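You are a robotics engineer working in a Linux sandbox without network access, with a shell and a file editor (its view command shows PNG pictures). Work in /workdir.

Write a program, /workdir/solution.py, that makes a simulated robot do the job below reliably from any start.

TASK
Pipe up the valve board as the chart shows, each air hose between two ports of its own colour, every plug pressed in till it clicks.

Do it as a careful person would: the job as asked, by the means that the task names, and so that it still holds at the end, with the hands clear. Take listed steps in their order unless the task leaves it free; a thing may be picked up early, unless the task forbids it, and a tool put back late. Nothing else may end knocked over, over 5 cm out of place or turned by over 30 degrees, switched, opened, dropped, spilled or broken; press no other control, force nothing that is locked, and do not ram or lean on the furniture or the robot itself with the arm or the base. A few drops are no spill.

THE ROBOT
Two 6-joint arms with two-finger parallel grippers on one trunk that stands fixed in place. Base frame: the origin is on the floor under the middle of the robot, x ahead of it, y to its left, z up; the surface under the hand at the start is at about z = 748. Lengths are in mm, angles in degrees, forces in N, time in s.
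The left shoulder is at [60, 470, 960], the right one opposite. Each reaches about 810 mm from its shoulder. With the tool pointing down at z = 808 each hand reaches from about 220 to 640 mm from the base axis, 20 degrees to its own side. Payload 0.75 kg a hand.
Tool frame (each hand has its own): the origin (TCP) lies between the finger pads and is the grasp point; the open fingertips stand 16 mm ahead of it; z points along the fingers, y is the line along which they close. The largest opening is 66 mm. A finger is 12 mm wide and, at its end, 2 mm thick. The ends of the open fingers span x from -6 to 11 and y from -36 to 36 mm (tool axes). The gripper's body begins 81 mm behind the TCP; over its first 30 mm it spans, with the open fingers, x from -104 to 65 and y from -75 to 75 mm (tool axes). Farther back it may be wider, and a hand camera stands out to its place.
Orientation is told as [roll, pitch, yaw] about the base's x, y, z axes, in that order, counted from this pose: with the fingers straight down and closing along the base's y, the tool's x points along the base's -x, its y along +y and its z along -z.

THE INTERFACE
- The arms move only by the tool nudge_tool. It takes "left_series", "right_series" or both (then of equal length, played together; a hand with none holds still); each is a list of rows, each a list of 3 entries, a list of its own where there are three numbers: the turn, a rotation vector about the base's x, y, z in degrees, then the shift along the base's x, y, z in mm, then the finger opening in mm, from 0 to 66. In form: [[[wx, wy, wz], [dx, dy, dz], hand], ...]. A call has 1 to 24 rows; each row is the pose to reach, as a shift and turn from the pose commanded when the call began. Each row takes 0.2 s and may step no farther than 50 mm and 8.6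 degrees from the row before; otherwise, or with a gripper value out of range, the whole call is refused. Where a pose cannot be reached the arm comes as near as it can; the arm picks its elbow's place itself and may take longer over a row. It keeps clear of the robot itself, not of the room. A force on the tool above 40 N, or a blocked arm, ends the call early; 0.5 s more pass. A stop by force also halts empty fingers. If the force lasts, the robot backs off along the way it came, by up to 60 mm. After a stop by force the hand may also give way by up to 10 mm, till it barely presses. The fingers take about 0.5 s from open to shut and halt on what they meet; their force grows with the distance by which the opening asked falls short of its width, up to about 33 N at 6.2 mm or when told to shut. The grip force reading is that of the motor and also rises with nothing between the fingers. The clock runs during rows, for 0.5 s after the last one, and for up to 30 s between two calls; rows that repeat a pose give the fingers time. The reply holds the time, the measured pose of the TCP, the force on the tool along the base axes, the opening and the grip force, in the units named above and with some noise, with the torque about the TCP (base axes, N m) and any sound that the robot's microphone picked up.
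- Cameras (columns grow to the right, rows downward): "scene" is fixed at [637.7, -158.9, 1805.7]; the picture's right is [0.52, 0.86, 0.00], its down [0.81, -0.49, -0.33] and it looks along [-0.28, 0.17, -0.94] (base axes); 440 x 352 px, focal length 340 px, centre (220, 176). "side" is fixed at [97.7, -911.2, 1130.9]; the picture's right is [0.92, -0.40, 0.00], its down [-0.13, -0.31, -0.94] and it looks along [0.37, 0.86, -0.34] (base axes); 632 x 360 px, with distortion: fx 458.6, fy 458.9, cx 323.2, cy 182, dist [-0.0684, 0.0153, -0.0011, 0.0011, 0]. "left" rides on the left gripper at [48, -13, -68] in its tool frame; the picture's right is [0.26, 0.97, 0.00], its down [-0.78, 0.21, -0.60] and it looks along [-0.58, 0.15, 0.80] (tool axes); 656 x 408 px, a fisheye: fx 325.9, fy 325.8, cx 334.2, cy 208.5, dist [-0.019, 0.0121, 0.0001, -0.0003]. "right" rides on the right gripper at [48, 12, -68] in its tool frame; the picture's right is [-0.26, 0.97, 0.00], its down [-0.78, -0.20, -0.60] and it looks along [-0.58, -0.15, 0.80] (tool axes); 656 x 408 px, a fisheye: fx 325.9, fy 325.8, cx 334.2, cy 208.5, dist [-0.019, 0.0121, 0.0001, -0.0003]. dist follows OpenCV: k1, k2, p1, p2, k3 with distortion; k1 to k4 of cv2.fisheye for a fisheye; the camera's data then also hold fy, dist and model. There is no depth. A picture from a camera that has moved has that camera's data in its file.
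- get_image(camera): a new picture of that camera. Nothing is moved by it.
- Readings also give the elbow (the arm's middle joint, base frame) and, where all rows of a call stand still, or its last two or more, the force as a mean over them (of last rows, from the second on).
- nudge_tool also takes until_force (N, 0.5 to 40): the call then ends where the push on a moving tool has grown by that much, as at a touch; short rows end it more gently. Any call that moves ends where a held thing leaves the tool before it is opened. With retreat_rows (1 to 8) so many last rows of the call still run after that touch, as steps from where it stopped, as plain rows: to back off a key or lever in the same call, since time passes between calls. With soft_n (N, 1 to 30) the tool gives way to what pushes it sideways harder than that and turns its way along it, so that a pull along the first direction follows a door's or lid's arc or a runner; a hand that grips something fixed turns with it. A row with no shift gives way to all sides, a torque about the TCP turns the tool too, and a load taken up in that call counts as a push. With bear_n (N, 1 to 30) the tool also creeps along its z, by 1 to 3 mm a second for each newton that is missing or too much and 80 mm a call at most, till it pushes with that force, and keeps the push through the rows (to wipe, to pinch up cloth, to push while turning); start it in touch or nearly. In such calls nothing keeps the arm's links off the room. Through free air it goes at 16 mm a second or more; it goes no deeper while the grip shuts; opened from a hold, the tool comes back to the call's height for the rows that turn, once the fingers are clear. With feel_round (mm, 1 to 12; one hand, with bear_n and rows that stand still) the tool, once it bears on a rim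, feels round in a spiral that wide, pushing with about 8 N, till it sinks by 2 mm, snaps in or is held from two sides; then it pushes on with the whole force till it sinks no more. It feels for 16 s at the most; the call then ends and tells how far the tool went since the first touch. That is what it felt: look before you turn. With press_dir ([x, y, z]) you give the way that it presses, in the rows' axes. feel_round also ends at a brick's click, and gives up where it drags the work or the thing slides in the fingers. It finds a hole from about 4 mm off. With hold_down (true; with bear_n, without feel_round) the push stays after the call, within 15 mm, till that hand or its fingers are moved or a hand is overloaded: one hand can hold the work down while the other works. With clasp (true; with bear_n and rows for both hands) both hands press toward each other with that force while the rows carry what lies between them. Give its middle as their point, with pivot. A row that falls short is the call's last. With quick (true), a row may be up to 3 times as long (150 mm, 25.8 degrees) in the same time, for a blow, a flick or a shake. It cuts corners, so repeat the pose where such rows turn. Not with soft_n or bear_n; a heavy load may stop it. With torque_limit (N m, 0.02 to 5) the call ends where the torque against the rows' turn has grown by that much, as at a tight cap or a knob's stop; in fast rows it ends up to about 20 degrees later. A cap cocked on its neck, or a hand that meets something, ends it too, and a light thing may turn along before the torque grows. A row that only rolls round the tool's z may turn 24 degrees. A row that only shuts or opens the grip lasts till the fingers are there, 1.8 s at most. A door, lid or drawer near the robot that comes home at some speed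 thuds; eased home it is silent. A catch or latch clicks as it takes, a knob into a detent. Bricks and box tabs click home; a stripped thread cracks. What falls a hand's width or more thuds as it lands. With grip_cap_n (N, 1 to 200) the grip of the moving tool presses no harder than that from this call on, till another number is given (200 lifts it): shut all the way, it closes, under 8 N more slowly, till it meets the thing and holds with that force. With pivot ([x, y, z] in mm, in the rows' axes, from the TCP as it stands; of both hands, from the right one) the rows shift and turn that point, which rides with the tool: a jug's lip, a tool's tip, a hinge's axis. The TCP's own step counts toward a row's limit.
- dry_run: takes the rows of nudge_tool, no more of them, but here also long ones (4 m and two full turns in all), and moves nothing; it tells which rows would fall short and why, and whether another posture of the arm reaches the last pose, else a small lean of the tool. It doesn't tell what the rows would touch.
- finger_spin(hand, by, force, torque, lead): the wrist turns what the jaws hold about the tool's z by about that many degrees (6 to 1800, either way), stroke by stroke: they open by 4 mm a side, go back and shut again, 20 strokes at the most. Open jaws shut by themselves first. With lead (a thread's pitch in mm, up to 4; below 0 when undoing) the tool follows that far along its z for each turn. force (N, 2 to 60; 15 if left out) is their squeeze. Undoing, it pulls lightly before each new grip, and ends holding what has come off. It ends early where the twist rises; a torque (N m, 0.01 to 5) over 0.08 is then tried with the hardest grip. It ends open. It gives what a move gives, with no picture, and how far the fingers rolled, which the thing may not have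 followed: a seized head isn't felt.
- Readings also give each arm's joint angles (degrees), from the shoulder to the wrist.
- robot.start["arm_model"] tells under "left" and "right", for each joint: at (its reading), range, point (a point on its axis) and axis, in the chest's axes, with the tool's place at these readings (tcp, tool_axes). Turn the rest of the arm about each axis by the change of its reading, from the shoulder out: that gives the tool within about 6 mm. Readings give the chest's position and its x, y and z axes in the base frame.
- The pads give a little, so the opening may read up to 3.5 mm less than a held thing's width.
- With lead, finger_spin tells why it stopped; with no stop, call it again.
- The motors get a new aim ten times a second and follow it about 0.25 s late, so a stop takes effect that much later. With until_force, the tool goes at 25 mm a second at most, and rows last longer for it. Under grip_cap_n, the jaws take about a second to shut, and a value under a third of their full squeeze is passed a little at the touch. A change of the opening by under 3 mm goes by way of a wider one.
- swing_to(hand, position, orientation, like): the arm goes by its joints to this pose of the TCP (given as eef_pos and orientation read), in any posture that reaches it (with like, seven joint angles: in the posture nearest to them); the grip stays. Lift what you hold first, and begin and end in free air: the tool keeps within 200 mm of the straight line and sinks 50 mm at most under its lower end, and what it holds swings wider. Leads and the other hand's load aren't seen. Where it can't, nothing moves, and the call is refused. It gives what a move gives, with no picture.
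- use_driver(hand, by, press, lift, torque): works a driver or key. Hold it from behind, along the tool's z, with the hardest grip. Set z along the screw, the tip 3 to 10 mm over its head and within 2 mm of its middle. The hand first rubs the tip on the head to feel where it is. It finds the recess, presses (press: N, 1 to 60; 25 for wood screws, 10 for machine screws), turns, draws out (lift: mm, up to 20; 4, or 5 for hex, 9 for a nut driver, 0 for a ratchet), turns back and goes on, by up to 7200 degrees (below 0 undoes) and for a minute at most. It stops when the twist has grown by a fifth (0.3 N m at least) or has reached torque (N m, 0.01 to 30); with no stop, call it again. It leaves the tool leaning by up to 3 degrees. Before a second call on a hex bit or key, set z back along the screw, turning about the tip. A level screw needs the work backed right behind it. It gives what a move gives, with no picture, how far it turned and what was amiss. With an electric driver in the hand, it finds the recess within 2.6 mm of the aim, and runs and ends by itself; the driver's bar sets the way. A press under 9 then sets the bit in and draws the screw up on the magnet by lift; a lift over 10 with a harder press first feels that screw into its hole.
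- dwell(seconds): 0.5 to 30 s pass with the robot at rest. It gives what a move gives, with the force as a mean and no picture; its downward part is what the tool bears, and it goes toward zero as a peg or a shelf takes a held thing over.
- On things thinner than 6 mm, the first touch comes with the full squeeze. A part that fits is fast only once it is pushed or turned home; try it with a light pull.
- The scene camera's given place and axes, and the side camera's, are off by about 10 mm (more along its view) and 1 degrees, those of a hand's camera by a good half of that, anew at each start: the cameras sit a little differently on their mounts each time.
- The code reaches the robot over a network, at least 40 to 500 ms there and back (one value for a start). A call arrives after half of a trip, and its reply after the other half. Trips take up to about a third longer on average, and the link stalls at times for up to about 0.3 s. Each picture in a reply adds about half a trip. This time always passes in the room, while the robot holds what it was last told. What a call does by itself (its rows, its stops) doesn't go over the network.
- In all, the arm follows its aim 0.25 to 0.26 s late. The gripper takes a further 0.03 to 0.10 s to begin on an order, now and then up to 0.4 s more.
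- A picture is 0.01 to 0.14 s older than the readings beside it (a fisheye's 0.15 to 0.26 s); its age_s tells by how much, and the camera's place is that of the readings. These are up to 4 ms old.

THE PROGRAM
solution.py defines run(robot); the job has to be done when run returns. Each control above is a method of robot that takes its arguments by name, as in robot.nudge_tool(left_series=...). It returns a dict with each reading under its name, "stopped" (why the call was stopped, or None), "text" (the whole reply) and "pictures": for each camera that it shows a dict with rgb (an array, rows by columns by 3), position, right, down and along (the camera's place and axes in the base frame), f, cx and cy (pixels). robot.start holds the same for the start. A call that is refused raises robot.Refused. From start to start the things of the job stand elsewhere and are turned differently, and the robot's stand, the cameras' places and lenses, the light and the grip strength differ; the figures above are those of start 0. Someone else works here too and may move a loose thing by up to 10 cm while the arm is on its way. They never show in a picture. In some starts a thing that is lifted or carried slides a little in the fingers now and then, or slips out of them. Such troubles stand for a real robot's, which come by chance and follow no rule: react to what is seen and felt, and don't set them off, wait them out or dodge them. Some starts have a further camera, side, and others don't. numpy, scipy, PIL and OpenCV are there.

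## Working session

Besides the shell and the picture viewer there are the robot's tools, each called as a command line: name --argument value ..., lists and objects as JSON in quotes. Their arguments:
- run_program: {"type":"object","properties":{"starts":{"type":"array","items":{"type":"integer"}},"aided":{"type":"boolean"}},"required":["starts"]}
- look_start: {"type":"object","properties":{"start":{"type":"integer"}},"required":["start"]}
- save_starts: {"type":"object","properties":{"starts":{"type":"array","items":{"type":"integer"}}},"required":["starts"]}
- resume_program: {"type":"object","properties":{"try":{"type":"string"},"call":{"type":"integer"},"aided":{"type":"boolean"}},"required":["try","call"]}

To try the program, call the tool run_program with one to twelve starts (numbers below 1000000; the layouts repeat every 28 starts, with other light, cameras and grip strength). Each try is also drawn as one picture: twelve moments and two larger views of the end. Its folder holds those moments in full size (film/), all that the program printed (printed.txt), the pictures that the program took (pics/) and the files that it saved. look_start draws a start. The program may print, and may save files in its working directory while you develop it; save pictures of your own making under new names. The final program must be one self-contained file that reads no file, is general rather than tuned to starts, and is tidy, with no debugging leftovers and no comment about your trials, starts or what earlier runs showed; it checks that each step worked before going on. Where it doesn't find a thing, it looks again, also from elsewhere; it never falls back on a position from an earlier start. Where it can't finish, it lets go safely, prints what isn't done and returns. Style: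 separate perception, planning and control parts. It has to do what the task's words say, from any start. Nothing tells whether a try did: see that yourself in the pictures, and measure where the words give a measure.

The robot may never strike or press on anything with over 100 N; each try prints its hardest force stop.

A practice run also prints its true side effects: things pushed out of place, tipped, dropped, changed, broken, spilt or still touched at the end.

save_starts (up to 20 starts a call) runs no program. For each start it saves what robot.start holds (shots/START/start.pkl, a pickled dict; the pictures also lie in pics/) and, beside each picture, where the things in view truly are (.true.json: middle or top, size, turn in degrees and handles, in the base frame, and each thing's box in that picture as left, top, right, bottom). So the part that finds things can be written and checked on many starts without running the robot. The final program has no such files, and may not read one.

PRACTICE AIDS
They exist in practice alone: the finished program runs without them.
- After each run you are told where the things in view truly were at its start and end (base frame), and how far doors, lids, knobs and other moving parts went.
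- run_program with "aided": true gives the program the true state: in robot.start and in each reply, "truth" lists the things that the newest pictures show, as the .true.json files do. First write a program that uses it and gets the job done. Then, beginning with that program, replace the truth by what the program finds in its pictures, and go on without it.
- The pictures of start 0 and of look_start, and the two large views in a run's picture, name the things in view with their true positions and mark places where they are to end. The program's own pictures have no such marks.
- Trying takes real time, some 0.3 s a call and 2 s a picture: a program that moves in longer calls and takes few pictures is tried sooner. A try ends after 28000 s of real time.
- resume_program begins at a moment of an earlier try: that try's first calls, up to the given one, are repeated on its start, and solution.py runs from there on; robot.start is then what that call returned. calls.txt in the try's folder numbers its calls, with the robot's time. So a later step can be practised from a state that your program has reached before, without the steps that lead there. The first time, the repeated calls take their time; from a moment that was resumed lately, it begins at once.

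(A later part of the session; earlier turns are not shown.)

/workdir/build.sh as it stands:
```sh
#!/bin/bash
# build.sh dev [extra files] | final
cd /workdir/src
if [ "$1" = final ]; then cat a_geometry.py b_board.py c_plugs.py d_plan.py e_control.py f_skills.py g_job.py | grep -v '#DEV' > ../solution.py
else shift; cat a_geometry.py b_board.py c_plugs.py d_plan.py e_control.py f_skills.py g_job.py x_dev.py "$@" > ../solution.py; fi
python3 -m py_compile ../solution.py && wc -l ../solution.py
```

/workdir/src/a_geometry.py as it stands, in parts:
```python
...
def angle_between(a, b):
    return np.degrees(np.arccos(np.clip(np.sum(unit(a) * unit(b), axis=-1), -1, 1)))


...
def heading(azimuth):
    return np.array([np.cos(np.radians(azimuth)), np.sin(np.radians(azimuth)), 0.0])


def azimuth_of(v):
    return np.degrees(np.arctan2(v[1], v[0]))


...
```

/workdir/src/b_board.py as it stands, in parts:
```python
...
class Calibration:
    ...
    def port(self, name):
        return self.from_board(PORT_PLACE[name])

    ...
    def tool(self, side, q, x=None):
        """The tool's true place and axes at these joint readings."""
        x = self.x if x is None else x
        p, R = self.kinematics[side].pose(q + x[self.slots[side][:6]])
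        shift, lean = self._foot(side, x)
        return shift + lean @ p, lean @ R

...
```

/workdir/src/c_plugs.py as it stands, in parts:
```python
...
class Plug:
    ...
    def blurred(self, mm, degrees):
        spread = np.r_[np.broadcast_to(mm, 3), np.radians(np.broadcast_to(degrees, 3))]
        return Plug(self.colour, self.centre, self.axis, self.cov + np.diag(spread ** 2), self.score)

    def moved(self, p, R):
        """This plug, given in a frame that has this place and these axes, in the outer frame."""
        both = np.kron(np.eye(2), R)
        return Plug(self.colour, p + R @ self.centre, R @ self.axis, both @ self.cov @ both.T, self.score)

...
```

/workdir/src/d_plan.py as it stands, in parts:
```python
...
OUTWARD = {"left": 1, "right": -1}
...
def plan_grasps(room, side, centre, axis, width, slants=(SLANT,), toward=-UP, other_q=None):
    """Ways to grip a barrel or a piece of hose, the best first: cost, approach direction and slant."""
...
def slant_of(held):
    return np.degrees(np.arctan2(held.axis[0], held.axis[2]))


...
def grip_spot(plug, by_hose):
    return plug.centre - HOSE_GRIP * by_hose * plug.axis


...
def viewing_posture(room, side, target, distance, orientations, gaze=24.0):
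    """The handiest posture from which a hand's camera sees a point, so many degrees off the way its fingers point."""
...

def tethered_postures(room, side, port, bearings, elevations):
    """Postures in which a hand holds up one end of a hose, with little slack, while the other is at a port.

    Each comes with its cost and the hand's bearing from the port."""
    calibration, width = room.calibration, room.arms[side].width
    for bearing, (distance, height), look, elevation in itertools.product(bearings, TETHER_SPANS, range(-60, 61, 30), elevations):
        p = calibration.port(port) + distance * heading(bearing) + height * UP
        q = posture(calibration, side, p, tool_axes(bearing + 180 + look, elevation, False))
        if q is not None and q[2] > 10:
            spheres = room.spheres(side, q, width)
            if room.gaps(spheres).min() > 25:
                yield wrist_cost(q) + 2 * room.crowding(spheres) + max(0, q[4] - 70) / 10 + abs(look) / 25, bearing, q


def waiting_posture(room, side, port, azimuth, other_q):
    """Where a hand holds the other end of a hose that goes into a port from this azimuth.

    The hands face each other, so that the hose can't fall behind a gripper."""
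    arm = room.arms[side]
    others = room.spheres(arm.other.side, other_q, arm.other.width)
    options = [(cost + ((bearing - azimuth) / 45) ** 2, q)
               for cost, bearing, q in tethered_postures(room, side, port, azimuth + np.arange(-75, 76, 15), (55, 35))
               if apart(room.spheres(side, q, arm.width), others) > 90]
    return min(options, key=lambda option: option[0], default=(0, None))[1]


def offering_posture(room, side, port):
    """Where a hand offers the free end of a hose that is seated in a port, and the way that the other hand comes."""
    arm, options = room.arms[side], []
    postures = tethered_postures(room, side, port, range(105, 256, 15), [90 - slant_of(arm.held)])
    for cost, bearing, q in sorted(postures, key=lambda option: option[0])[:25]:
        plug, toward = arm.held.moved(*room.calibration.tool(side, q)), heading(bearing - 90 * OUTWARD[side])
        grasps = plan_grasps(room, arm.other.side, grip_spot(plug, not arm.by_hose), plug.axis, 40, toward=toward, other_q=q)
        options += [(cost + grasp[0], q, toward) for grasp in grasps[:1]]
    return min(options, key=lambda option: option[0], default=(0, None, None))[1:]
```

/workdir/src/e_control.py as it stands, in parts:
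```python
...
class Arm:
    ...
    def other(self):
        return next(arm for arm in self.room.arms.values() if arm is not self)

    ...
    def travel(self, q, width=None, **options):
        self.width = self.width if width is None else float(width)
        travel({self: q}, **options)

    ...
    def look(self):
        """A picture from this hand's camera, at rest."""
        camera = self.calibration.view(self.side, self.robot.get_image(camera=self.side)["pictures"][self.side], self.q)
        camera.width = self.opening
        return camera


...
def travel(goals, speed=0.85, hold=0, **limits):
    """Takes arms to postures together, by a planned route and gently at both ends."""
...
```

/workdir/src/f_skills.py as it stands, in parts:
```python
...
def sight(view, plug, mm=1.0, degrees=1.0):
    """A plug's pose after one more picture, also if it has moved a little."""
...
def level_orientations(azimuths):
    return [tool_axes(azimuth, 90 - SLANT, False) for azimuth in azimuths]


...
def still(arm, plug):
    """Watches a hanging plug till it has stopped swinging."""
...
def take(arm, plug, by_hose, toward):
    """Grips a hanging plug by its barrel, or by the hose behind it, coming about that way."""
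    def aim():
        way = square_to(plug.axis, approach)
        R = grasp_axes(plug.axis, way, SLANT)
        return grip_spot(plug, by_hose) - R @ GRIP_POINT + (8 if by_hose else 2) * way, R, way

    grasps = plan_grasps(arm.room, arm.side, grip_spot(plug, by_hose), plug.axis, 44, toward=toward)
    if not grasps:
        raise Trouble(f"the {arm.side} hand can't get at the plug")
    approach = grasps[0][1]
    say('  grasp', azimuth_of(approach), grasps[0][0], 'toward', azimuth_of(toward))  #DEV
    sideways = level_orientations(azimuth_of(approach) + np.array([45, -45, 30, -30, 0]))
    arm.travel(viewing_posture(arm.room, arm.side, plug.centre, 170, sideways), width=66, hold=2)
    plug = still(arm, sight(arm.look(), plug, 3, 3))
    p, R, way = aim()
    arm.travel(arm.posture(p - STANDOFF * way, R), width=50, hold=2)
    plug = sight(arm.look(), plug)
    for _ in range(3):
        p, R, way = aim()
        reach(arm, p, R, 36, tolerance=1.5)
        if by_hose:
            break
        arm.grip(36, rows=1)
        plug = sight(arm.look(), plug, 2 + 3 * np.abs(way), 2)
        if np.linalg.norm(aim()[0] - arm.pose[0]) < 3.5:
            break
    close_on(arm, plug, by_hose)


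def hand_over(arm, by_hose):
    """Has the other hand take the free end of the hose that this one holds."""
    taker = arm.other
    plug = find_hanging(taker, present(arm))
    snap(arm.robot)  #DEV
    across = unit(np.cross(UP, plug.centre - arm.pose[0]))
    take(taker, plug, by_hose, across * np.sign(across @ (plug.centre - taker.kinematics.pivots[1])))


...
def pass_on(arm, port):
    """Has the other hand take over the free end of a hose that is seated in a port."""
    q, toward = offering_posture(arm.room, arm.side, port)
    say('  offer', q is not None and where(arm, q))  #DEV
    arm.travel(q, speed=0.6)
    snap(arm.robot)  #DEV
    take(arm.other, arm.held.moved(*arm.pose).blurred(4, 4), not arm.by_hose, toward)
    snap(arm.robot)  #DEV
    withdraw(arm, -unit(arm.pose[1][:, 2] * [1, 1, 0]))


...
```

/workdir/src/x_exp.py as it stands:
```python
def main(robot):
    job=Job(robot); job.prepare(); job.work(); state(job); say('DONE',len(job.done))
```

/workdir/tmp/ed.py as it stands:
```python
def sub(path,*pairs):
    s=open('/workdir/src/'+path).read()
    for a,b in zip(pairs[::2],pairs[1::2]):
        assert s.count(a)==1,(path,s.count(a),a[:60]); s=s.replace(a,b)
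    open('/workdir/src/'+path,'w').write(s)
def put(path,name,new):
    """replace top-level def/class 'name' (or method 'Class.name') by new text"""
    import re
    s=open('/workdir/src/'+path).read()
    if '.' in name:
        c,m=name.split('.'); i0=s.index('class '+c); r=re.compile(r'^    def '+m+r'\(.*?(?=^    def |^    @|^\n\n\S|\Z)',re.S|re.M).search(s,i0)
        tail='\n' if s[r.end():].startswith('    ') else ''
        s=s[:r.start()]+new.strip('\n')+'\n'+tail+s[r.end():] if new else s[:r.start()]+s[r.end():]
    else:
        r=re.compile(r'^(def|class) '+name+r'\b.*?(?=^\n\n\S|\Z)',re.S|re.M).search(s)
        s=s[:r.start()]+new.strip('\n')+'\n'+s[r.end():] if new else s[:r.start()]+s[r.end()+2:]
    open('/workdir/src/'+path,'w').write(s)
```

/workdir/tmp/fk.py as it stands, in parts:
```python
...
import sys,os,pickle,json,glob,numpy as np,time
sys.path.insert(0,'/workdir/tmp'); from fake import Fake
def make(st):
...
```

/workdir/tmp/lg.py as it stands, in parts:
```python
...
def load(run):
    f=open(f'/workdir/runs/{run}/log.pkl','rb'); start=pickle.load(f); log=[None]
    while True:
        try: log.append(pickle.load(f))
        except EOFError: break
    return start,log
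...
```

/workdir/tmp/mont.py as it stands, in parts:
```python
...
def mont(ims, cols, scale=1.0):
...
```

```bash
cd /workdir && cat > tmp/e4.py <<'E'
import sys; sys.path.insert(0,'/workdir/tmp')
from ed import *
put('d_plan.py','offering_posture','''
def offering_posture(room, side, port):
    """Where a hand offers the free end of a hose that is seated in a port, and the way that the other hand comes.

    The hands face each other, and the hose leaves sideways between them."""
    arm, options = room.arms[side], []
    postures = tethered_postures(room, side, port, range(105, 256, 15), [90 - slant_of(arm.held)], OUTWARD[side] * np.array([-30, -50, -70]))
    for cost, bearing, q in sorted(postures, key=lambda option: option[0])[:25]:
        p, R = room.calibration.tool(side, q)
        plug, toward = arm.held.moved(p, R), -R[:, 2] * [1, 1, 0]
        grasps = plan_grasps(room, arm.other.side, grip_spot(plug, not arm.by_hose), plug.axis, 40, toward=toward, other_q=q)
        options += [(cost + grasp_cost + max(0, 70 - angle_between(approach, heading(bearing))) / 5, q, approach)
                    for grasp_cost, approach, _ in grasps if angle_between(approach, toward) < 35]
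    return min(options, key=lambda option: option[0], default=(0, None, None))[1:]
''')
sub('d_plan.py','bearings, elevations):','bearings, elevations, looks):','TETHER_SPANS, range(-60, 61, 30), elevations)','TETHER_SPANS, looks, elevations)',
  'np.arange(-75, 76, 15), (55, 35))','np.arange(-75, 76, 15), (55, 35), (-25, 0, 25))',
  "Each comes with its cost and the hand's bearing from the port.","Each comes with its cost and the hand's bearing from the port; it looks so many degrees past the port.")
sub('f_skills.py','''    sideways = level_orientations(azimuth_of(approach) + np.array([45, -45, 30, -30, 0]))
    arm.travel(viewing_posture(arm.room, arm.side, plug.centre, 170, sideways), width=66, hold=2)
    plug = still(arm, sight(arm.look(), plug, 3, 3))
''','',
'''    take(taker, plug, by_hose, across * np.sign(across @ (plug.centre - taker.kinematics.pivots[1])))
''','''    toward = across * np.sign(across @ (plug.centre - taker.kinematics.pivots[1]))
    sideways = level_orientations(azimuth_of(toward) + np.array([45, -45, 30, -30, 0]))
    taker.travel(viewing_posture(arm.room, taker.side, plug.centre, 170, sideways), hold=2)
    take(taker, still(taker, sight(taker.look(), plug, 3, 3)), by_hose, toward)
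''','arm.held.moved(*arm.pose).blurred(4, 4), not','arm.held.moved(*arm.pose).blurred(3, 4), not')
E
python3 tmp/e4.py && ./build.sh dev x_exp.py; export OMP_NUM_THREADS=1; (python3 tmp/fk.py 13 1 > tmp/a.txt 2>&1 & python3 tmp/fk.py 19 11 > tmp/b.txt 2>&1; wait); for s in 13 19 1 11; do grep -E 'LINK|TROUBLE|goal|offer|grasp|DONE|END|Error' /tmp/fk/x_start$s/log.txt | cut -c1-100| sed 's/  */ /g' | awk '/3B/{f=1} f' | head -8;  grep -E 'TROUBLE|DONE' /tmp/fk/x_start$s/log.txt | tail -3; done
```

```text
1880 ../solution.py
[293 425s] LINK ('3B', 'CLAMP B') ('right', 'right') right [ 287.56 -462.86 750.88] (np.float64(0.9
[314 454s] grasp -47.118826757753844 1.7868799652831728 toward -45.32128497394143
[320 467s] goal right [ 0. -140. 88.] az 90 el 36 q [ 7. 35. 90. 65. 65. -117.]
[320 467s] goal left [ -6. 63. 180.] az -90 el 35 q [ 38. 59. 25. 46. 64. -61.]
[340 494s] offer [-172. -40. 180.] az -100 el 35 q [ 55. 48. 47. 48. 52. -64.]
[343 497s] grasp 80.61354666469958 4.043177608398335 toward 79.82827606078287
[356 511s] goal right [-120. -109. 90.] az -40 el 35 q [ 58. 27. 104. -55. 72. 128.]
[387 565s] LINK ('1B', 'SHUTTLE B') ('left', 'right') right [ 532.59 -372.32 750.88] (np.float64(1.
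[671 1037s] TROUBLE no hose is to be had
[692 1078s] TROUBLE no hose is to be had
[694 1078s] DONE 6
[364 504s] LINK ('3B', 'CLAMP B') ('right', 'right') right [ 605.15 -418.28 752.62] (np.float64(1.6
[384 532s] grasp -47.222003360996204 1.865904878060512 toward -45.4252448397071
[390 545s] goal right [ 0. -140. 90.] az 90 el 35 q [ 4. 43. 74. 59. 72. -109.]
[390 545s] goal left [-124. 56. 150.] az -60 el 55 q [ 53. 43. 52. 2. 51. -14.]
[410 571s] offer [-220. -87. 150.] az -85 el 35 q [ 62. 52. 44. 30. 37. -46.]
[413 574s] grasp 94.07084656941839 4.515245983363155 toward 89.7442965643286
[426 589s] goal right [-117. -119. 90.] az 70 el 35 q [ 13. 18. 120. 86. 44. -124.]
[452 622s] LINK ('1A', 'SHUTTLE A') ('left', 'right') left [646. 211. 752.62] (np.float64(4.2690
[602 818s] DONE 7
[284 400s] LINK ('3B', 'CLAMP B') ('right', 'right') right [ 429.36 -357.71 745.73] (np.float64(1.5
[306 430s] grasp -47.208009858941814 2.0863938861471736 toward -45.42412920856358
[312 443s] goal right [ -0. -139. 92.] az 90 el 35 q [ 13. 46. 69. 59. 66. -102.]
[312 443s] goal left [ 0. 93. 150.] az -90 el 35 q [ 28. 56. 38. 51. 64. -74.]
[332 467s] offer [-138. -52. 205.] az -100 el 35 q [ 46. 56. 28. 44. 64. -59.]
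[335 472s] grasp 79.56225196407016 3.7982288768912493 toward 79.86386140701435
[348 486s] goal right [-121. -113. 91.] az 0 el 35 q [ 53. 23. 112. -88. 41. 123.]
[375 526s] LINK ('1B', 'SHUTTLE B') ('left', 'right') right [ 607.68 -345.33 745.73] (np.float64(1.
[604 831s] DONE 7
[371 517s] LINK ('3B', 'CLAMP B') ('right', 'right') right [ 622.45 -357.24 745.69] (np.float64(2.8
[392 545s] grasp -66.15851180914767 2.3470036475214333 toward -44.80606546340955
[398 556s] goal right [ -0. -140. 91.] az 90 el 35 q [ 8. 47. 68. 58. 68. -107.]
[398 556s] goal left [ 2. 63. 180.] az -65 el 35 q [ 39. 54. 37. 30. 40. -45.]
[418 582s] offer [-188. -79. 180.] az -85 el 35 q [ 58. 55. 34. 31. 42. -45.]
[421 586s] grasp 86.12066826305721 4.293985488802742 toward 89.69485535330323
[434 601s] goal right [-117. -118. 91.] az 70 el 35 q [ 16. 21. 116. 86. 40. -125.]
[463 637s] LINK ('P', 'REGULATOR') ('left', 'right') left [355.59 145.89 745.69] (np.float64(3.90508
[662 940s] TROUBLE no hose is to be had
[682 974s] TROUBLE no hose is to be had
[684 974s] DONE 6
```

```bash
cd /workdir && for s in 13 11; do grep -E 'LINK|TROUBLE' /tmp/fk/x_start$s/log.txt | cut -c1-100 | sed 's/  */ /g' | head -9; grep lying /tmp/fk/x_start$s/log.txt | tail -2; done
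```

```text
[53 107s] LINK ('2A', 'DOOR A') ('right', 'left') left [365.94 188.95 750.88] (np.float64(1.56442505
[132 203s] LINK ('2B', 'DOOR B') ('right', 'left') left [447.31 163.99 750.88] (np.float64(1.7844205
[211 304s] LINK ('3A', 'CLAMP A') ('right', 'left') right [ 402.52 -399.65 750.88] (np.float64(1.35
[293 425s] LINK ('3B', 'CLAMP B') ('right', 'right') right [ 287.56 -462.86 750.88] (np.float64(0.9
[387 565s] LINK ('1B', 'SHUTTLE B') ('left', 'right') right [ 532.59 -372.32 750.88] (np.float64(1.
[466 685s] LINK ('P', 'REGULATOR') ('left', 'right') left [286.1 137.93 750.88] (np.float64(1.63751
[545 789s] TROUBLE no hose is to be had
[566 830s] TROUBLE no hose is to be had
[587 872s] TROUBLE no hose is to be had
[680 1047s]   lying blue [611.   145.   750.88] -90 score 0.60 17 True
[680 1047s]   lying blue [655.   145.   750.88] -90 score 0.60 17 True
[52 100s] LINK ('1B', 'SHUTTLE B') ('right', 'left') right [ 344.07 -368.51 745.69] (np.float64(1.2
[132 206s] LINK ('2A', 'DOOR A') ('right', 'left') left [410.31 160.99 745.69] (np.float64(1.7088422
[211 305s] LINK ('2B', 'DOOR B') ('right', 'left') left [509.75 134.91 745.69] (np.float64(2.0442690
[291 411s] LINK ('3A', 'CLAMP A') ('right', 'left') right [ 449.53 -336.99 745.69] (np.float64(1.46
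[371 517s] LINK ('3B', 'CLAMP B') ('right', 'right') right [ 622.45 -357.24 745.69] (np.float64(2.8
[463 637s] LINK ('P', 'REGULATOR') ('left', 'right') left [355.59 145.89 745.69] (np.float64(3.90508
[542 738s] TROUBLE no hose is to be had
[562 771s] TROUBLE no hose is to be had
[582 805s] TROUBLE no hose is to be had
[671 950s]   lying blue [663.   140.   745.69] -90 score 0.60 17 True
[671 950s]   lying blue [707.   140.   745.69] -90 score 0.60 17 True
```

```bash
cd /workdir && python3 - <<'E'
import json,glob,numpy as np
B=np.load('tmp/boards.npy')
names=set()
for st in range(28):
    T={}
    for f in glob.glob(f'shots/{st}/pics/*.true.json'):
        t=json.load(open(f)); t=t['things'] if isinstance(t,dict) else t
        for x in t: T[x['name'],tuple(x.get('centre',x.get('top')))]=x; names.add(x['name'])
    far=[x for (n,c),x in T.items() if n=='blue air hose']; far=max(far,key=lambda x:x['centre'][0])
    pl=[x['centre'] for (n,c),x in T.items() if n=='blue hose plug' and x['centre'][1]>0]
    ch=[(x['centre'],x.get('size'),x.get('yaw')) for (n,c),x in T.items() if 'chart' in n]
    print(st,B[st][[0,1,3]].round(),'far',(np.array(far['centre'][:2])-B[st][:2]).round(),far.get('size'),[ (np.array(p[:2])-B[st][:2]).round().tolist() for p in pl if p[0]-B[st][0]>-10],ch[:1])
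print(names)
E
```

```text
0 [529. -62.  -0.] far [ 83. 383.] None [] []
1 [590. -66.  -2.] far [  7. 411.] None [] []
2 [532.  65.  -2.] far [ 89. 337.] None [] []
3 [516. -34.  -0.] far [ 96. 348.] None [] []
4 [539. -34.  -2.] far [ 20. 366.] None [] []
5 [549.  -3.  -0.] far [ 26. 355.] None [] []
6 [527.  -7.   0.] far [ 24. 393.] None [] []
7 [531. -54.   2.] far [ 74. 385.] None [] []
8 [523. -27.  -1.] far [ 81. 326.] None [] []
9 [527. -38.   1.] far [ 22. 346.] None [] []
10 [506.  48.   1.] far [ 62. 342.] None [] []
11 [604. -78.   1.] far [ 81. 324.] None [] []
12 [531. -36.   1.] far [ 74. 286.] None [] []
13 [515. -93.  -2.] far [118. 344.] None [] []
14 [529. -46.   1.] far [ 56. 367.] None [] []
15 [530. -33.   2.] far [ 45. 321.] None [] []
16 [522. -65.  -5.] far [ 81. 412.] None [] []
17 [573. -13.  -0.] far [131. 363.] None [] []
18 [540. -38.  -0.] far [-30. 364.] None [] []
19 [ 587. -139.   -5.] far [ 81. 456.] None [] []
20 [530. -67.  -2.] far [146. 377.] None [] []
21 [529.  44.  -1.] far [ 39. 416.] None [] []
22 [544. -66.  -0.] far [ 33. 418.] None [] []
23 [541. -11.  -4.] far [ 45. 352.] None [] []
24 [ 583. -108.    3.] far [ 97. 362.] None [] []
25 [543. -98.  -2.] far [ 84. 356.] None [] []
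26 [538.  -8.  -1.] far [ 54. 349.] None [] []
27 [524. -47.  -0.] far [ 75. 389.] None [] []
{'red air hose', 'blue hose plug', 'yellow hose plug', 'yellow air hose', 'red hose plug', 'blue air hose'}
```

```bash
cd /workdir && python3 - <<'E'
import cv2,sys,glob
sys.path.insert(0,'tmp'); from mont import mont
import pickle
ims=[]
for st in (13,11,19,20):
    s=pickle.load(open(f'shots/{st}/start.pkl','rb')); ims.append(s['pictures']['scene']['rgb'][...,::-1].copy())
cv2.imwrite('tmp/o.png',mont(ims,2,1.3))
E
```

```text
(no output)
```

View /workdir/tmp/o.png

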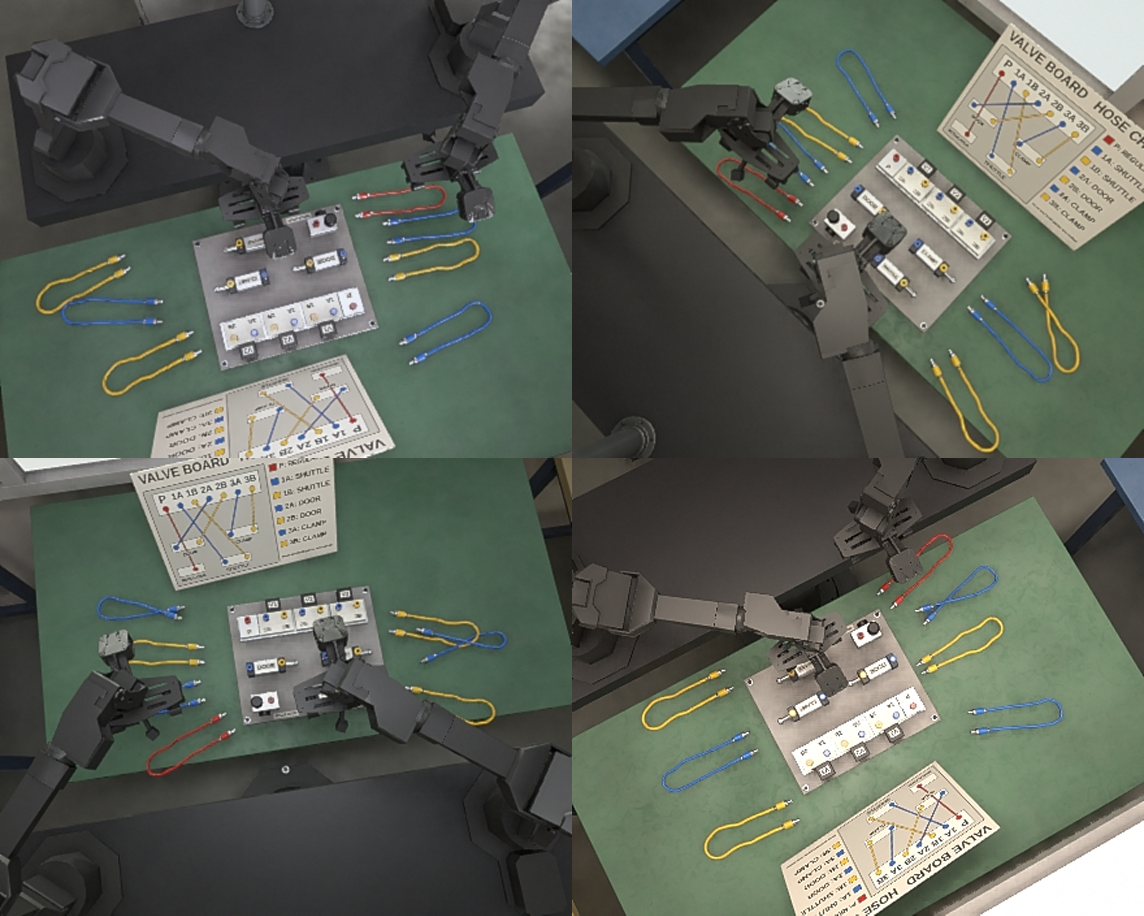

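run_program --starts '[0,2,3,4,5,7,20,25]' --aided true

```text
start 0: the program ran to its end; ended at 1024 s after 697 calls; force stops 0; side effects: air plug three b is still touched; picture: runs/011_start0/film.png
truly, at the start (base frame, mm): red air hose middle [346.0, 304.0, 746.0]; red hose plug middle [255.0, 225.0, 746.0], turned -39.0 degrees; red hose plug middle [292.0, 197.0, 746.0], turned -37.0 degrees; blue air hose middle [413.0, 336.0, 745.0]; blue hose plug middle [384.0, 223.0, 747.0], turned -10.0 degrees; blue hose plug middle [423.0, 215.0, 746.0], turned -5.0 degrees; yellow air hose middle [347.0, -436.0, 744.0]; yellow hose plug middle [295.0, -327.0, 746.0], turned 16.0 degrees; yellow hose plug middle [330.0, -320.0, 746.0], turned 19.0 degrees; blue air hose middle [409.0, -410.0, 745.0]; blue hose plug middle [398.0, -293.0, 746.0], turned -4.0 degrees; blue hose plug middle [413.0, -292.0, 746.0], turned 6.0 degrees; yellow air hose middle [496.0, 311.0, 744.0]; yellow hose plug middle [457.0, 197.0, 746.0], turned -8.0 degrees; yellow hose plug middle [502.0, 191.0, 746.0], turned -8.0 degrees; blue air hose middle [612.0, 321.0, 744.0]
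truly, at the end (base frame, mm): red air hose middle [416.0, 255.0, 744.0]; red hose plug middle [300.0, 237.0, 746.0], turned -70.0 degrees; red hose plug middle [307.0, 207.0, 746.0], turned -76.0 degrees; blue air hose middle [489.0, -95.0, 914.0]; blue hose plug middle [417.0, -87.0, 806.0], turned -169.0 degrees; blue hose plug middle [532.0, -138.0, 805.0], turned -89.0 degrees; yellow air hose middle [472.0, -202.0, 903.0]; yellow hose plug middle [418.0, -163.0, 807.0], turned 140.0 degrees; yellow hose plug middle [532.0, -182.0, 807.0], turned 122.0 degrees; blue air hose middle [411.0, -410.0, 744.0]; blue hose plug middle [397.0, -293.0, 746.0], turned -3.0 degrees; blue hose plug middle [413.0, -292.0, 746.0], turned 7.0 degrees; yellow air hose middle [479.0, -39.0, 914.0]; yellow hose plug middle [533.0, -94.0, 805.0], turned 138.0 degrees; yellow hose plug middle [417.0, 17.0, 805.0], turned -165.0 degrees; blue air hose middle [513.0, 38.0, 870.0]

start 2: the program ran to its end; ended at 383 s after 217 calls; force stops 1, the hardest at 40 N; side effects: air plug one a is still touched; air plug shuttle a is still touched; picture: runs/011_start2/film.png
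truly, at the start (base frame, mm): red air hose middle [324.0, 426.0, 744.0]; red hose plug middle [279.0, 315.0, 746.0], turned -11.0 degrees; red hose plug middle [324.0, 306.0, 746.0], turned -11.0 degrees; blue air hose middle [404.0, 396.0, 744.0]; blue hose plug middle [372.0, 281.0, 746.0], turned -5.0 degrees; blue hose plug middle [418.0, 278.0, 746.0], turned -5.0 degrees; yellow air hose middle [317.0, -290.0, 744.0]; yellow hose plug middle [327.0, -170.0, 746.0], turned -16.0 degrees; yellow hose plug middle [371.0, -183.0, 746.0], turned -16.0 degrees; blue air hose middle [402.0, -329.0, 744.0]; blue hose plug middle [421.0, -211.0, 746.0], turned -20.0 degrees; blue hose plug middle [464.0, -227.0, 746.0], turned -20.0 degrees; yellow air hose middle [477.0, 414.0, 744.0]; yellow hose plug middle [469.0, 294.0, 746.0], turned 7.0 degrees; yellow hose plug middle [514.0, 300.0, 746.0], turned 7.0 degrees; blue air hose middle [621.0, 402.0, 744.0]
truly, at the end (base frame, mm): red air hose middle [324.0, 426.0, 744.0]; red hose plug middle [279.0, 315.0, 746.0], turned -11.0 degrees; red hose plug middle [324.0, 306.0, 746.0], turned -11.0 degrees; blue air hose middle [421.0, 2.0, 1162.0]; blue hose plug middle [388.0, 122.0, 1067.0], turned 127.0 degrees; blue hose plug middle [393.0, -119.0, 1077.0], turned -78.0 degrees; yellow air hose middle [317.0, -290.0, 744.0]; yellow hose plug middle [327.0, -170.0, 746.0], turned -16.0 degrees; yellow hose plug middle [371.0, -183.0, 746.0], turned -16.0 degrees; blue air hose middle [402.0, -329.0, 744.0]; blue hose plug middle [421.0, -211.0, 746.0], turned -20.0 degrees; blue hose plug middle [464.0, -227.0, 746.0], turned -20.0 degrees; yellow air hose middle [478.0, 414.0, 744.0]; yellow hose plug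 middle [469.0, 295.0, 746.0], turned 6.0 degrees; yellow hose plug middle [514.0, 300.0, 746.0], turned 7.0 degrees; blue air hose middle [621.0, 402.0, 744.0]

start 3: the program ran to its end; ended at 257 s after 109 calls; force stops 0; side effects: air plug one a is still touched; air plug shuttle a is still touched; picture: runs/011_start3/film.png
truly, at the start (base frame, mm): red air hose middle [332.0, 324.0, 748.0]; red hose plug middle [248.0, 236.0, 746.0], turned -32.0 degrees; red hose plug middle [294.0, 209.0, 746.0], turned -34.0 degrees; blue air hose middle [329.0, 318.0, 747.0]; blue hose plug middle [367.0, 211.0, 748.0], turned -157.0 degrees; blue hose plug middle [393.0, 220.0, 747.0], turned -148.0 degrees; yellow air hose middle [369.0, -450.0, 744.0]; yellow hose plug middle [332.0, -336.0, 746.0], turned 7.0 degrees; yellow hose plug middle [377.0, -331.0, 746.0], turned 7.0 degrees; blue air hose middle [468.0, -423.0, 744.0]; blue hose plug middle [419.0, -313.0, 746.0], turned 13.0 degrees; blue hose plug middle [464.0, -303.0, 746.0], turned 13.0 degrees; yellow air hose middle [513.0, 344.0, 744.0]; yellow hose plug middle [469.0, 232.0, 746.0], turned -11.0 degrees; yellow hose plug middle [514.0, 224.0, 746.0], turned -11.0 degrees; blue air hose middle [612.0, 314.0, 744.0]
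truly, at the end (base frame, mm): red air hose middle [334.0, 309.0, 744.0]; red hose plug middle [250.0, 223.0, 746.0], turned -35.0 degrees; red hose plug middle [284.0, 202.0, 746.0], turned -37.0 degrees; blue air hose middle [380.0, 55.0, 1262.0]; blue hose plug middle [342.0, 128.0, 1191.0], turned -12.0 degrees; blue hose plug middle [340.0, 51.0, 1146.0], turned 52.0 degrees; yellow air hose middle [369.0, -450.0, 744.0]; yellow hose plug middle [332.0, -336.0, 746.0], turned 7.0 degrees; yellow hose plug middle [377.0, -331.0, 746.0], turned 7.0 degrees; blue air hose middle [468.0, -423.0, 744.0]; blue hose plug middle [419.0, -313.0, 746.0], turned 13.0 degrees; blue hose plug middle [464.0, -303.0, 746.0], turned 13.0 degrees; yellow air hose middle [513.0, 344.0, 744.0]; yellow hose plug middle [469.0, 232.0, 746.0], turned -11.0 degrees; yellow hose plug middle [514.0, 224.0, 746.0], turned -11.0 degrees; blue air hose middle [612.0, 314.0, 744.0]

start 4: the program ran to its end; ended at 295 s after 163 calls; force stops 1, the hardest at 40 N; side effects: air plug two a is still touched; air plug door a is still touched; air blue hose3 is still touched; picture: runs/011_start4/film.png
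truly, at the start (base frame, mm): red air hose middle [263.0, 324.0, 744.0]; red hose plug middle [249.0, 205.0, 746.0], turned 4.0 degrees; red hose plug middle [295.0, 208.0, 746.0], turned 4.0 degrees; blue air hose middle [363.0, 327.0, 744.0]; blue hose plug middle [369.0, 208.0, 746.0], turned 14.0 degrees; blue hose plug middle [414.0, 219.0, 746.0], turned 14.0 degrees; yellow air hose middle [268.0, -401.0, 744.0]; yellow hose plug middle [252.0, -283.0, 746.0], turned -4.0 degrees; yellow hose plug middle [298.0, -286.0, 746.0], turned -4.0 degrees; blue air hose middle [457.0, -419.0, 744.0]; blue hose plug middle [411.0, -308.0, 746.0], turned 12.0 degrees; blue hose plug middle [456.0, -299.0, 746.0], turned 12.0 degrees; yellow air hose middle [480.0, 336.0, 744.0]; yellow hose plug middle [470.0, 217.0, 746.0], turned 6.0 degrees; yellow hose plug middle [516.0, 220.0, 746.0], turned 7.0 degrees; blue air hose middle [559.0, 332.0, 744.0]
truly, at the end (base frame, mm): red air hose middle [263.0, 324.0, 744.0]; red hose plug middle [249.0, 205.0, 746.0], turned 4.0 degrees; red hose plug middle [295.0, 208.0, 746.0], turned 4.0 degrees; blue air hose middle [363.0, 327.0, 744.0]; blue hose plug middle [369.0, 208.0, 746.0], turned 14.0 degrees; blue hose plug middle [414.0, 219.0, 746.0], turned 14.0 degrees; yellow air hose middle [268.0, -401.0, 744.0]; yellow hose plug middle [252.0, -283.0, 746.0], turned -4.0 degrees; yellow hose plug middle [298.0, -286.0, 746.0], turned -4.0 degrees; blue air hose middle [370.0, 56.0, 1181.0]; blue hose plug middle [346.0, 131.0, 1184.0], turned 146.0 degrees; blue hose plug middle [416.0, 73.0, 1041.0], turned 52.0 degrees; yellow air hose middle [480.0, 336.0, 744.0]; yellow hose plug middle [470.0, 217.0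, 746.0], turned 6.0 degrees; yellow hose plug middle [516.0, 220.0, 746.0], turned 7.0 degrees; blue air hose middle [559.0, 332.0, 744.0]

start 5: the program ran to its end; ended at 1066 s after 747 calls; force stops 1, the hardest at 40 N; side effects: air plug supply is still touched; picture: runs/011_start5/film.png
truly, at the start (base frame, mm): red air hose middle [396.0, 348.0, 750.0]; red hose plug middle [300.0, 283.0, 747.0], turned 117.0 degrees; red hose plug middle [342.0, 247.0, 748.0], turned 168.0 degrees; blue air hose middle [410.0, 370.0, 746.0]; blue hose plug middle [398.0, 252.0, 747.0], turned -1.0 degrees; blue hose plug middle [425.0, 253.0, 746.0], turned -3.0 degrees; yellow air hose middle [353.0, -364.0, 744.0]; yellow hose plug middle [301.0, -256.0, 746.0], turned 15.0 degrees; yellow hose plug middle [345.0, -244.0, 746.0], turned 15.0 degrees; blue air hose middle [439.0, -392.0, 744.0]; blue hose plug middle [412.0, -275.0, 746.0], turned 2.0 degrees; blue hose plug middle [458.0, -274.0, 746.0], turned 2.0 degrees; yellow air hose middle [503.0, 356.0, 744.0]; yellow hose plug middle [472.0, 240.0, 746.0], turned -4.0 degrees; yellow hose plug middle [518.0, 237.0, 746.0], turned -4.0 degrees; blue air hose middle [575.0, 352.0, 744.0]
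truly, at the end (base frame, mm): red air hose middle [456.0, 124.0, 939.0]; red hose plug middle [533.0, 132.0, 805.0], turned 122.0 degrees; red hose plug middle [337.0, 116.0, 872.0], turned -71.0 degrees; blue air hose middle [483.0, -35.0, 899.0]; blue hose plug middle [417.0, -37.0, 804.0], turned -159.0 degrees; blue hose plug middle [533.0, -88.0, 804.0], turned -73.0 degrees; yellow air hose middle [449.0, -17.0, 904.0]; yellow hose plug middle [335.0, -73.0, 804.0], turned 39.0 degrees; yellow hose plug middle [533.0, 44.0, 805.0], turned -45.0 degrees; blue air hose middle [465.0, 64.0, 902.0]; blue hose plug middle [419.0, 143.0, 804.0], turned 105.0 degrees; blue hose plug middle [532.0, 0.0, 805.0], turned 109.0 degrees; yellow air hose middle [492.0, 46.0, 893.0]; yellow hose plug middle [532.0, -44.0, 805.0], turned 95.0 degrees; yellow hose plug middle [417.0, 68.0, 805.0], turned 51.0 degrees; blue air hose middle [577.0, 350.0, 744.0]

start 7: the program ran to its end; ended at 568 s after 366 calls; force stops 1, the hardest at 40 N; side effects: air plug shuttle a is still touched; picture: runs/011_start7/film.png
truly, at the start (base frame, mm): red air hose middle [291.0, 318.0, 746.0]; red hose plug middle [280.0, 200.0, 746.0], turned 4.0 degrees; red hose plug middle [299.0, 201.0, 746.0], turned -13.0 degrees; blue air hose middle [350.0, 308.0, 747.0]; blue hose plug middle [366.0, 191.0, 747.0], turned 19.0 degrees; blue hose plug middle [408.0, 201.0, 746.0], turned 19.0 degrees; yellow air hose middle [391.0, -415.0, 744.0]; yellow hose plug middle [321.0, -317.0, 746.0], turned 24.0 degrees; yellow hose plug middle [363.0, -298.0, 746.0], turned 24.0 degrees; blue air hose middle [519.0, -425.0, 748.0]; blue hose plug middle [403.0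, -382.0, 753.0], turned 51.0 degrees; blue hose plug middle [464.0, -310.0, 750.0], turned 39.0 degrees; yellow air hose middle [457.0, 333.0, 744.0]; yellow hose plug middle [465.0, 213.0, 746.0], turned 15.0 degrees; yellow hose plug middle [510.0, 225.0, 746.0], turned 15.0 degrees; blue air hose middle [605.0, 331.0, 744.0]
truly, at the end (base frame, mm): red air hose middle [413.0, 257.0, 744.0]; red hose plug middle [300.0, 220.0, 746.0], turned -62.0 degrees; red hose plug middle [311.0, 200.0, 746.0], turned -72.0 degrees; blue air hose middle [505.0, -130.0, 942.0]; blue hose plug middle [533.0, -138.0, 805.0], turned 132.0 degrees; blue hose plug middle [419.0, -97.0, 869.0], turned 139.0 degrees; yellow air hose middle [391.0, -415.0, 744.0]; yellow hose plug middle [321.0, -317.0, 746.0], turned 24.0 degrees; yellow hose plug middle [363.0, -298.0, 746.0], turned 24.0 degrees; blue air hose middle [519.0, -425.0, 748.0]; blue hose plug middle [403.0, -382.0, 753.0], turned 51.0 degrees; blue hose plug middle [464.0, -310.0, 750.0], turned 39.0 degrees; yellow air hose middle [500.0, -20.0, 908.0]; yellow hose plug middle [417.0, 17.0, 804.0], turned -159.0 degrees; yellow hose plug middle [533.0, -94.0, 804.0], turned -69.0 degrees; blue air hose middle [492.0, 27.0, 908.0]

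start 20: the program ran to its end; ended at 1480 s after 1047 calls; force stops 0; side effects: air plug one b is still touched; air plug shuttle b is still touched; air blue hose1 is still touched; picture: runs/011_start20/film.png
truly, at the start (base frame, mm): red air hose middle [243.0, 279.0, 744.0]; red hose plug middle [254.0, 159.0, 746.0], turned 16.0 degrees; red hose plug middle [298.0, 172.0, 746.0], turned 16.0 degrees; blue air hose middle [349.0, 334.0, 745.0]; blue hose plug middle [369.0, 220.0, 746.0], turned 19.0 degrees; blue hose plug middle [341.0, 221.0, 747.0], turned -22.0 degrees; yellow air hose middle [268.0, -392.0, 744.0]; yellow hose plug middle [248.0, -274.0, 746.0], turned -2.0 degrees; yellow hose plug middle [294.0, -275.0, 746.0], turned -2.0 degrees; blue air hose middle [422.0, -409.0, 744.0]; blue hose plug middle [403.0, -291.0, 746.0], turned -2.0 degrees; blue hose plug middle [449.0, -293.0, 746.0], turned -2.0 degrees; yellow air hose middle [462.0, 278.0, 744.0]; yellow hose plug middle [451.0, 160.0, 746.0], turned 4.0 degrees; yellow hose plug middle [475.0, 162.0, 746.0], turned -4.0 degrees; blue air hose middle [676.0, 310.0, 744.0]
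truly, at the end (base frame, mm): red air hose middle [243.0, 279.0, 744.0]; red hose plug middle [254.0, 159.0, 746.0], turned 16.0 degrees; red hose plug middle [298.0, 172.0, 746.0], turned 16.0 degrees; blue air hose middle [487.0, 22.0, 849.0]; blue hose plug middle [534.0, -50.0, 806.0], turned 137.0 degrees; blue hose plug middle [418.0, 93.0, 805.0], turned 135.0 degrees; yellow air hose middle [551.0, -29.0, 1001.0]; yellow hose plug middle [531.0, -9.0, 844.0], turned 102.0 degrees; yellow hose plug middle [521.0, -124.0, 986.0], turned 115.0 degrees; blue air hose middle [490.0, -90.0, 913.0]; blue hose plug middle [533.0, -138.0, 806.0], turned 150.0 degrees; blue hose plug middle [417.0, -86.0, 803.0], turned 2.0 degrees; yellow air hose middle [525.0, -1.0, 853.0]; yellow hose plug middle [418.0, 17.0, 805.0], turned 179.0 degrees; yellow hose plug middle [533.0, -93.0, 804.0], turned -67.0 degrees; blue air hose middle [676.0, 310.0, 744.0]

start 25: the program ran to its end; ended at 535 s after 348 calls; force stops 1, the hardest at 40 N; side effects: air plug shuttle a is still touched; picture: runs/011_start25/film.png
truly, at the start (base frame, mm): red air hose middle [336.0, 228.0, 751.0]; red hose plug middle [271.0, 133.0, 747.0], turned 121.0 degrees; red hose plug middle [295.0, 121.0, 746.0], turned 167.0 degrees; blue air hose middle [341.0, 238.0, 747.0]; blue hose plug middle [432.0, 164.0, 747.0], turned -138.0 degrees; blue hose plug middle [443.0, 188.0, 748.0], turned -97.0 degrees; yellow air hose middle [357.0, -449.0, 744.0]; yellow hose plug middle [333.0, -331.0, 746.0], turned 1.0 degrees; yellow hose plug middle [379.0, -331.0, 746.0], turned 1.0 degrees; blue air hose middle [448.0, -494.0, 745.0]; blue hose plug middle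 [417.0, -377.0, 746.0], turned 4.0 degrees; blue hose plug middle [462.0, -377.0, 747.0], turned -2.0 degrees; yellow air hose middle [510.0, 279.0, 744.0]; yellow hose plug middle [471.0, 165.0, 746.0], turned -8.0 degrees; yellow hose plug middle [517.0, 159.0, 746.0], turned -8.0 degrees; blue air hose middle [627.0, 258.0, 744.0]
truly, at the end (base frame, mm): red air hose middle [376.0, 38.0, 764.0]; red hose plug middle [418.0, 147.0, 747.0], turned -2.0 degrees; red hose plug middle [397.0, 152.0, 748.0], turned 12.0 degrees; blue air hose middle [467.0, -224.0, 916.0]; blue hose plug middle [533.0, -188.0, 804.0], turned 98.0 degrees; blue hose plug middle [417.0, -138.0, 887.0], turned -11.0 degrees; yellow air hose middle [357.0, -449.0, 744.0]; yellow hose plug middle [333.0, -331.0, 746.0], turned 1.0 degrees; yellow hose plug middle [379.0, -331.0, 746.0], turned 1.0 degrees; blue air hose middle [448.0, -494.0, 745.0]; blue hose plug middle [417.0, -377.0, 746.0], turned 4.0 degrees; blue hose plug middle [462.0, -377.0, 747.0], turned -2.0 degrees; yellow air hose middle [504.0, -62.0, 905.0]; yellow hose plug middle [417.0, -33.0, 806.0], turned -130.0 degrees; yellow hose plug middle [533.0, -143.0, 804.0], turned -57.0 degrees; blue air hose middle [497.0, -16.0, 907.0]
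```

```bash
cd /workdir && cat > tmp/S <<'E'
#!/bin/bash
# S run-prefix : summary of each run
for d in /workdir/runs/$1*; do echo "== $(basename $d)"; grep -E 'LINK|TROUBLE|DONE|END|Error|thud|limit|left the tool|SEAT' $d/log.txt | sed -E "s/\(np.float.*//; s/ +/ /g; s/[][']//g; s/; the commanded.*//; s/\(the readings.*//; s/^([0-9]+) [0-9]+s/\1/; s/TROUBLE/!!/; s/SEAT (.)[a-z]+ ([^-0-9]*[0-9]?[A-Z]+|P|REGULATOR) (-?[0-9]+).*/\1:\2@\3/; s/LINK \(([^,]*),[^)]*\) \((.)[a-z]*, (.)[a-z]*\) (.)[a-z]* (-?[0-9]+)[^ ]* (-?[0-9]+).*/\n  \1 \2\3 from \4(\5,\6)/; s/stopped in row [0-9]+ //; s/the force on the tool passed its limit at/F/" | grep -v 'TEXT.*hand)' | tr '\n' '|' | sed 's/|  /\n /g; s/|/ | /g'; echo; done
E
chmod +x tmp/S; tmp/S 011 | cut -c1-520
```

```text
== 011_start0
51 
 2A rl from l(569,218) | 79 r:2A@90 | 103 l:DOOR A@-80 | 220 !! the plug didnt click into DOOR A | 222 l:DOOR A@-80 | 252 
 2B rl from l(509,196) | 281 r:2B@80 | 302 l:DOOR B@-10 | 333 
 3A rl from l(390,229) | 363 r:3A@90 | 391 l:CLAMP A@-20 | 421 LINK (3B, CLAMP B) (right, left) right  335.07 -331.33 747.68  | 451 r:3B@90 | 472 l:CLAMP B@-40 | 510 LINK (1B, SHUTTLE B) (left, right) right  548.87 -321.05 747.61  | 542 l:1B@-90 | 581 r:SHUTTLE B@10 | 610 !! the plug didnt click into SHUTTLE B | 612 r:SHUTTLE B@10 | 640 !! the plug didnt click into SHUTTLE B | 642 r:SHUTTLE B@10 | 651 !! the plug didnt click into SHUTTLE B | 653 r:SHUTTLE B@0 | 662 !! the plug didnt click into SHUTTLE B | 664 r:SHU
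== 011_start2
51 LINK (2B, DOOR B) (right, left) right  520.02 -241.34 747.72  | 82 r:2B@80 | 102 l:DOOR B@-10 | 134 
 2A rl from l(370,288) | 166 r:2A@90 | 185 !! (right hand): F 40 N  | 187 r:2A@80 | 188 !! something holds the right arm back | 190 r:2A@80 | 191 !! something holds the right arm back | 193 r:2A@80 | 202 !! the plug didnt click into 2A | 205 !! something holds the right arm back | 209 !! something holds the right arm back | 212 !! something holds the right arm back | 215 !! something holds the right arm back | 217 DONE 1 | 217 END cpu 50 | 
== 011_start20
51 
 2A rl from l(347,227) | 80 r:2A@80 | 101 l:DOOR A@-80 | 132 
 2B rl from l(454,167) | 161 r:2B@90 | 190 l:DOOR B@-10 | 207 !! the plug didnt click into DOOR B | 209 l:DOOR B@-10 | 251 LINK (3B, CLAMP B) (right, left) right  588.57 -288.75 747.65  | 309 r:3B@90 | 332 l:CLAMP B@-40 | 349 !! the plug didnt click into CLAMP B | 351 l:CLAMP B@-40 | 380 LINK (3A, CLAMP A) (right, left) right  405.46 -300.55 746.19  | 431 r:3A@90 | 550 !! the plug didnt click into 3A | 552 r:3A@90 | 671 !! the plug didnt click into 3A | 673 r:3A@90 | 673 !! a pose is out of reach | 675 r:3A@90 | 67
== 011_start25
50 
 2A rl from l(567,160) | 101 r:2A@90 | 128 l:DOOR A@-80 | 158 
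 2B rl from l(472,171) | 211 r:2B@90 | 238 l:DOOR B@-10 | 269 
 3A rl from l(438,189) | 302 r:3A@90 | 323 l:CLAMP A@-50 | 325 !! (left hand): F 40 N  | 327 l:CLAMP A@-50 | 328 !! something holds the left arm back | 330 l:CLAMP A@-50 | 331 !! something holds the left arm back | 333 l:CLAMP A@-50 | 334 !! something holds the left arm back | 336 l:CLAMP A@-50 | 337 !! something holds the left arm back | 339 l:CLAMP A@-50 | 340 !! something holds the left arm back | 342 l:CLAMP A@-50 | 343 !! something holds the left arm back | 345 l:CLAMP A@-50 | 346 !! something holds the left a
== 011_start3
53 
 2A rl from l(365,220) | 74 !! the blue hose doesnt hang free | 95 r:2A@90 | 95 !! there is no clear way | 97 r:2A@90 | 97 !! there is no clear way | 99 r:2A@90 | 99 !! there is no clear way | 101 !! there is no clear way | 103 !! there is no clear way | 105 !! there is no clear way | 107 !! there is no clear way | 109 DONE 0 | 109 END cpu 37 | 
== 011_start4
50 LINK (2A, DOOR A) (right, left) right  451.45 -310.37 748.48  | 79 r:2A@80 | 94 !! the plug didnt click into 2A | 96 r:2A@80 | 123 !! (right hand): F 40 N  | 125 r:2A@80 | 134 !! the plug didnt click into 2A | 136 r:2A@80 | 145 !! the plug didnt click into 2A | 149 !! something holds the right arm back | 153 !! something holds the right arm back | 157 !! something holds the right arm back | 161 !! something holds the right arm back | 163 DONE 0 | 163 END cpu 36 | 
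== 011_start5
53 LINK (2A, DOOR A) (right, left) right  456.43 -280.54 747.61  | 81 r:2A@80 | 101 l:DOOR A@-80 | 131 
 2B rl from l(517,248) | 245 r:2B@80 | 272 l:DOOR B@-10 | 317 
 3A rl from l(394,265) | 347 r:3A@90 | 374 l:CLAMP A@-10 | 405 LINK (3B, CLAMP B) (right, left) right  518.31 -259.98 744.44  | 435 r:3B@90 | 456 l:CLAMP B@-10 | 487 LINK (1B, SHUTTLE B) (left, right) right  301.75 -262. 746.24  | 517 l:1B@-90 | 545 r:SHUTTLE B@10 | 588 
 P lr from l(312,272) | 616 l:P@-90 | 636 r:REGULATOR@40 | 665 !! the plug didnt click into REGULATOR | 667 r:REGULATOR@30 | 723 !! (right hand): F 40 N  | 725 r:REGULATOR@80 | 735 !! the plug didnt click into REGULATOR | 737 !! the right hand cant reach REGULATOR | 739 !! the right hand cant reach REGULATOR | 741 !! the right hand cant reach REGULATOR | 743 !! the right hand cant reach REGULATOR | 745 !! the right hand cant reach REGULATOR | 747 DONE 5 | 747 END cpu 107 | 
== 011_start7
53 
 2A rl from l(560,234) | 81 r:2A@80 | 109 l:DOOR A@-90 | 161 
 2B rl from l(465,224) | 191 r:2B@80 | 217 l:DOOR B@-10 | 248 
 3A rl from l(407,212) | 278 r:3A@90 | 298 l:CLAMP A@-10 | 319 !! (left hand): F 40 N  | 321 l:CLAMP A@-20 | 322 !! something holds the left arm back | 324 l:CLAMP A@-20 | 325 !! something holds the left arm back | 327 l:CLAMP A@-20 | 336 !! the plug didnt click into CLAMP A | 338 l:CLAMP A@-10 | 339 !! something holds the left arm back | 341 l:CLAMP A@-10 | 350 !! the plug didnt click into CLAMP A | 352 l:CLAMP A@-10 | 353 !! something holds the left arm back | 355 l:CLAMP A@-10 | 364 !! the plug didnt click into 
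```

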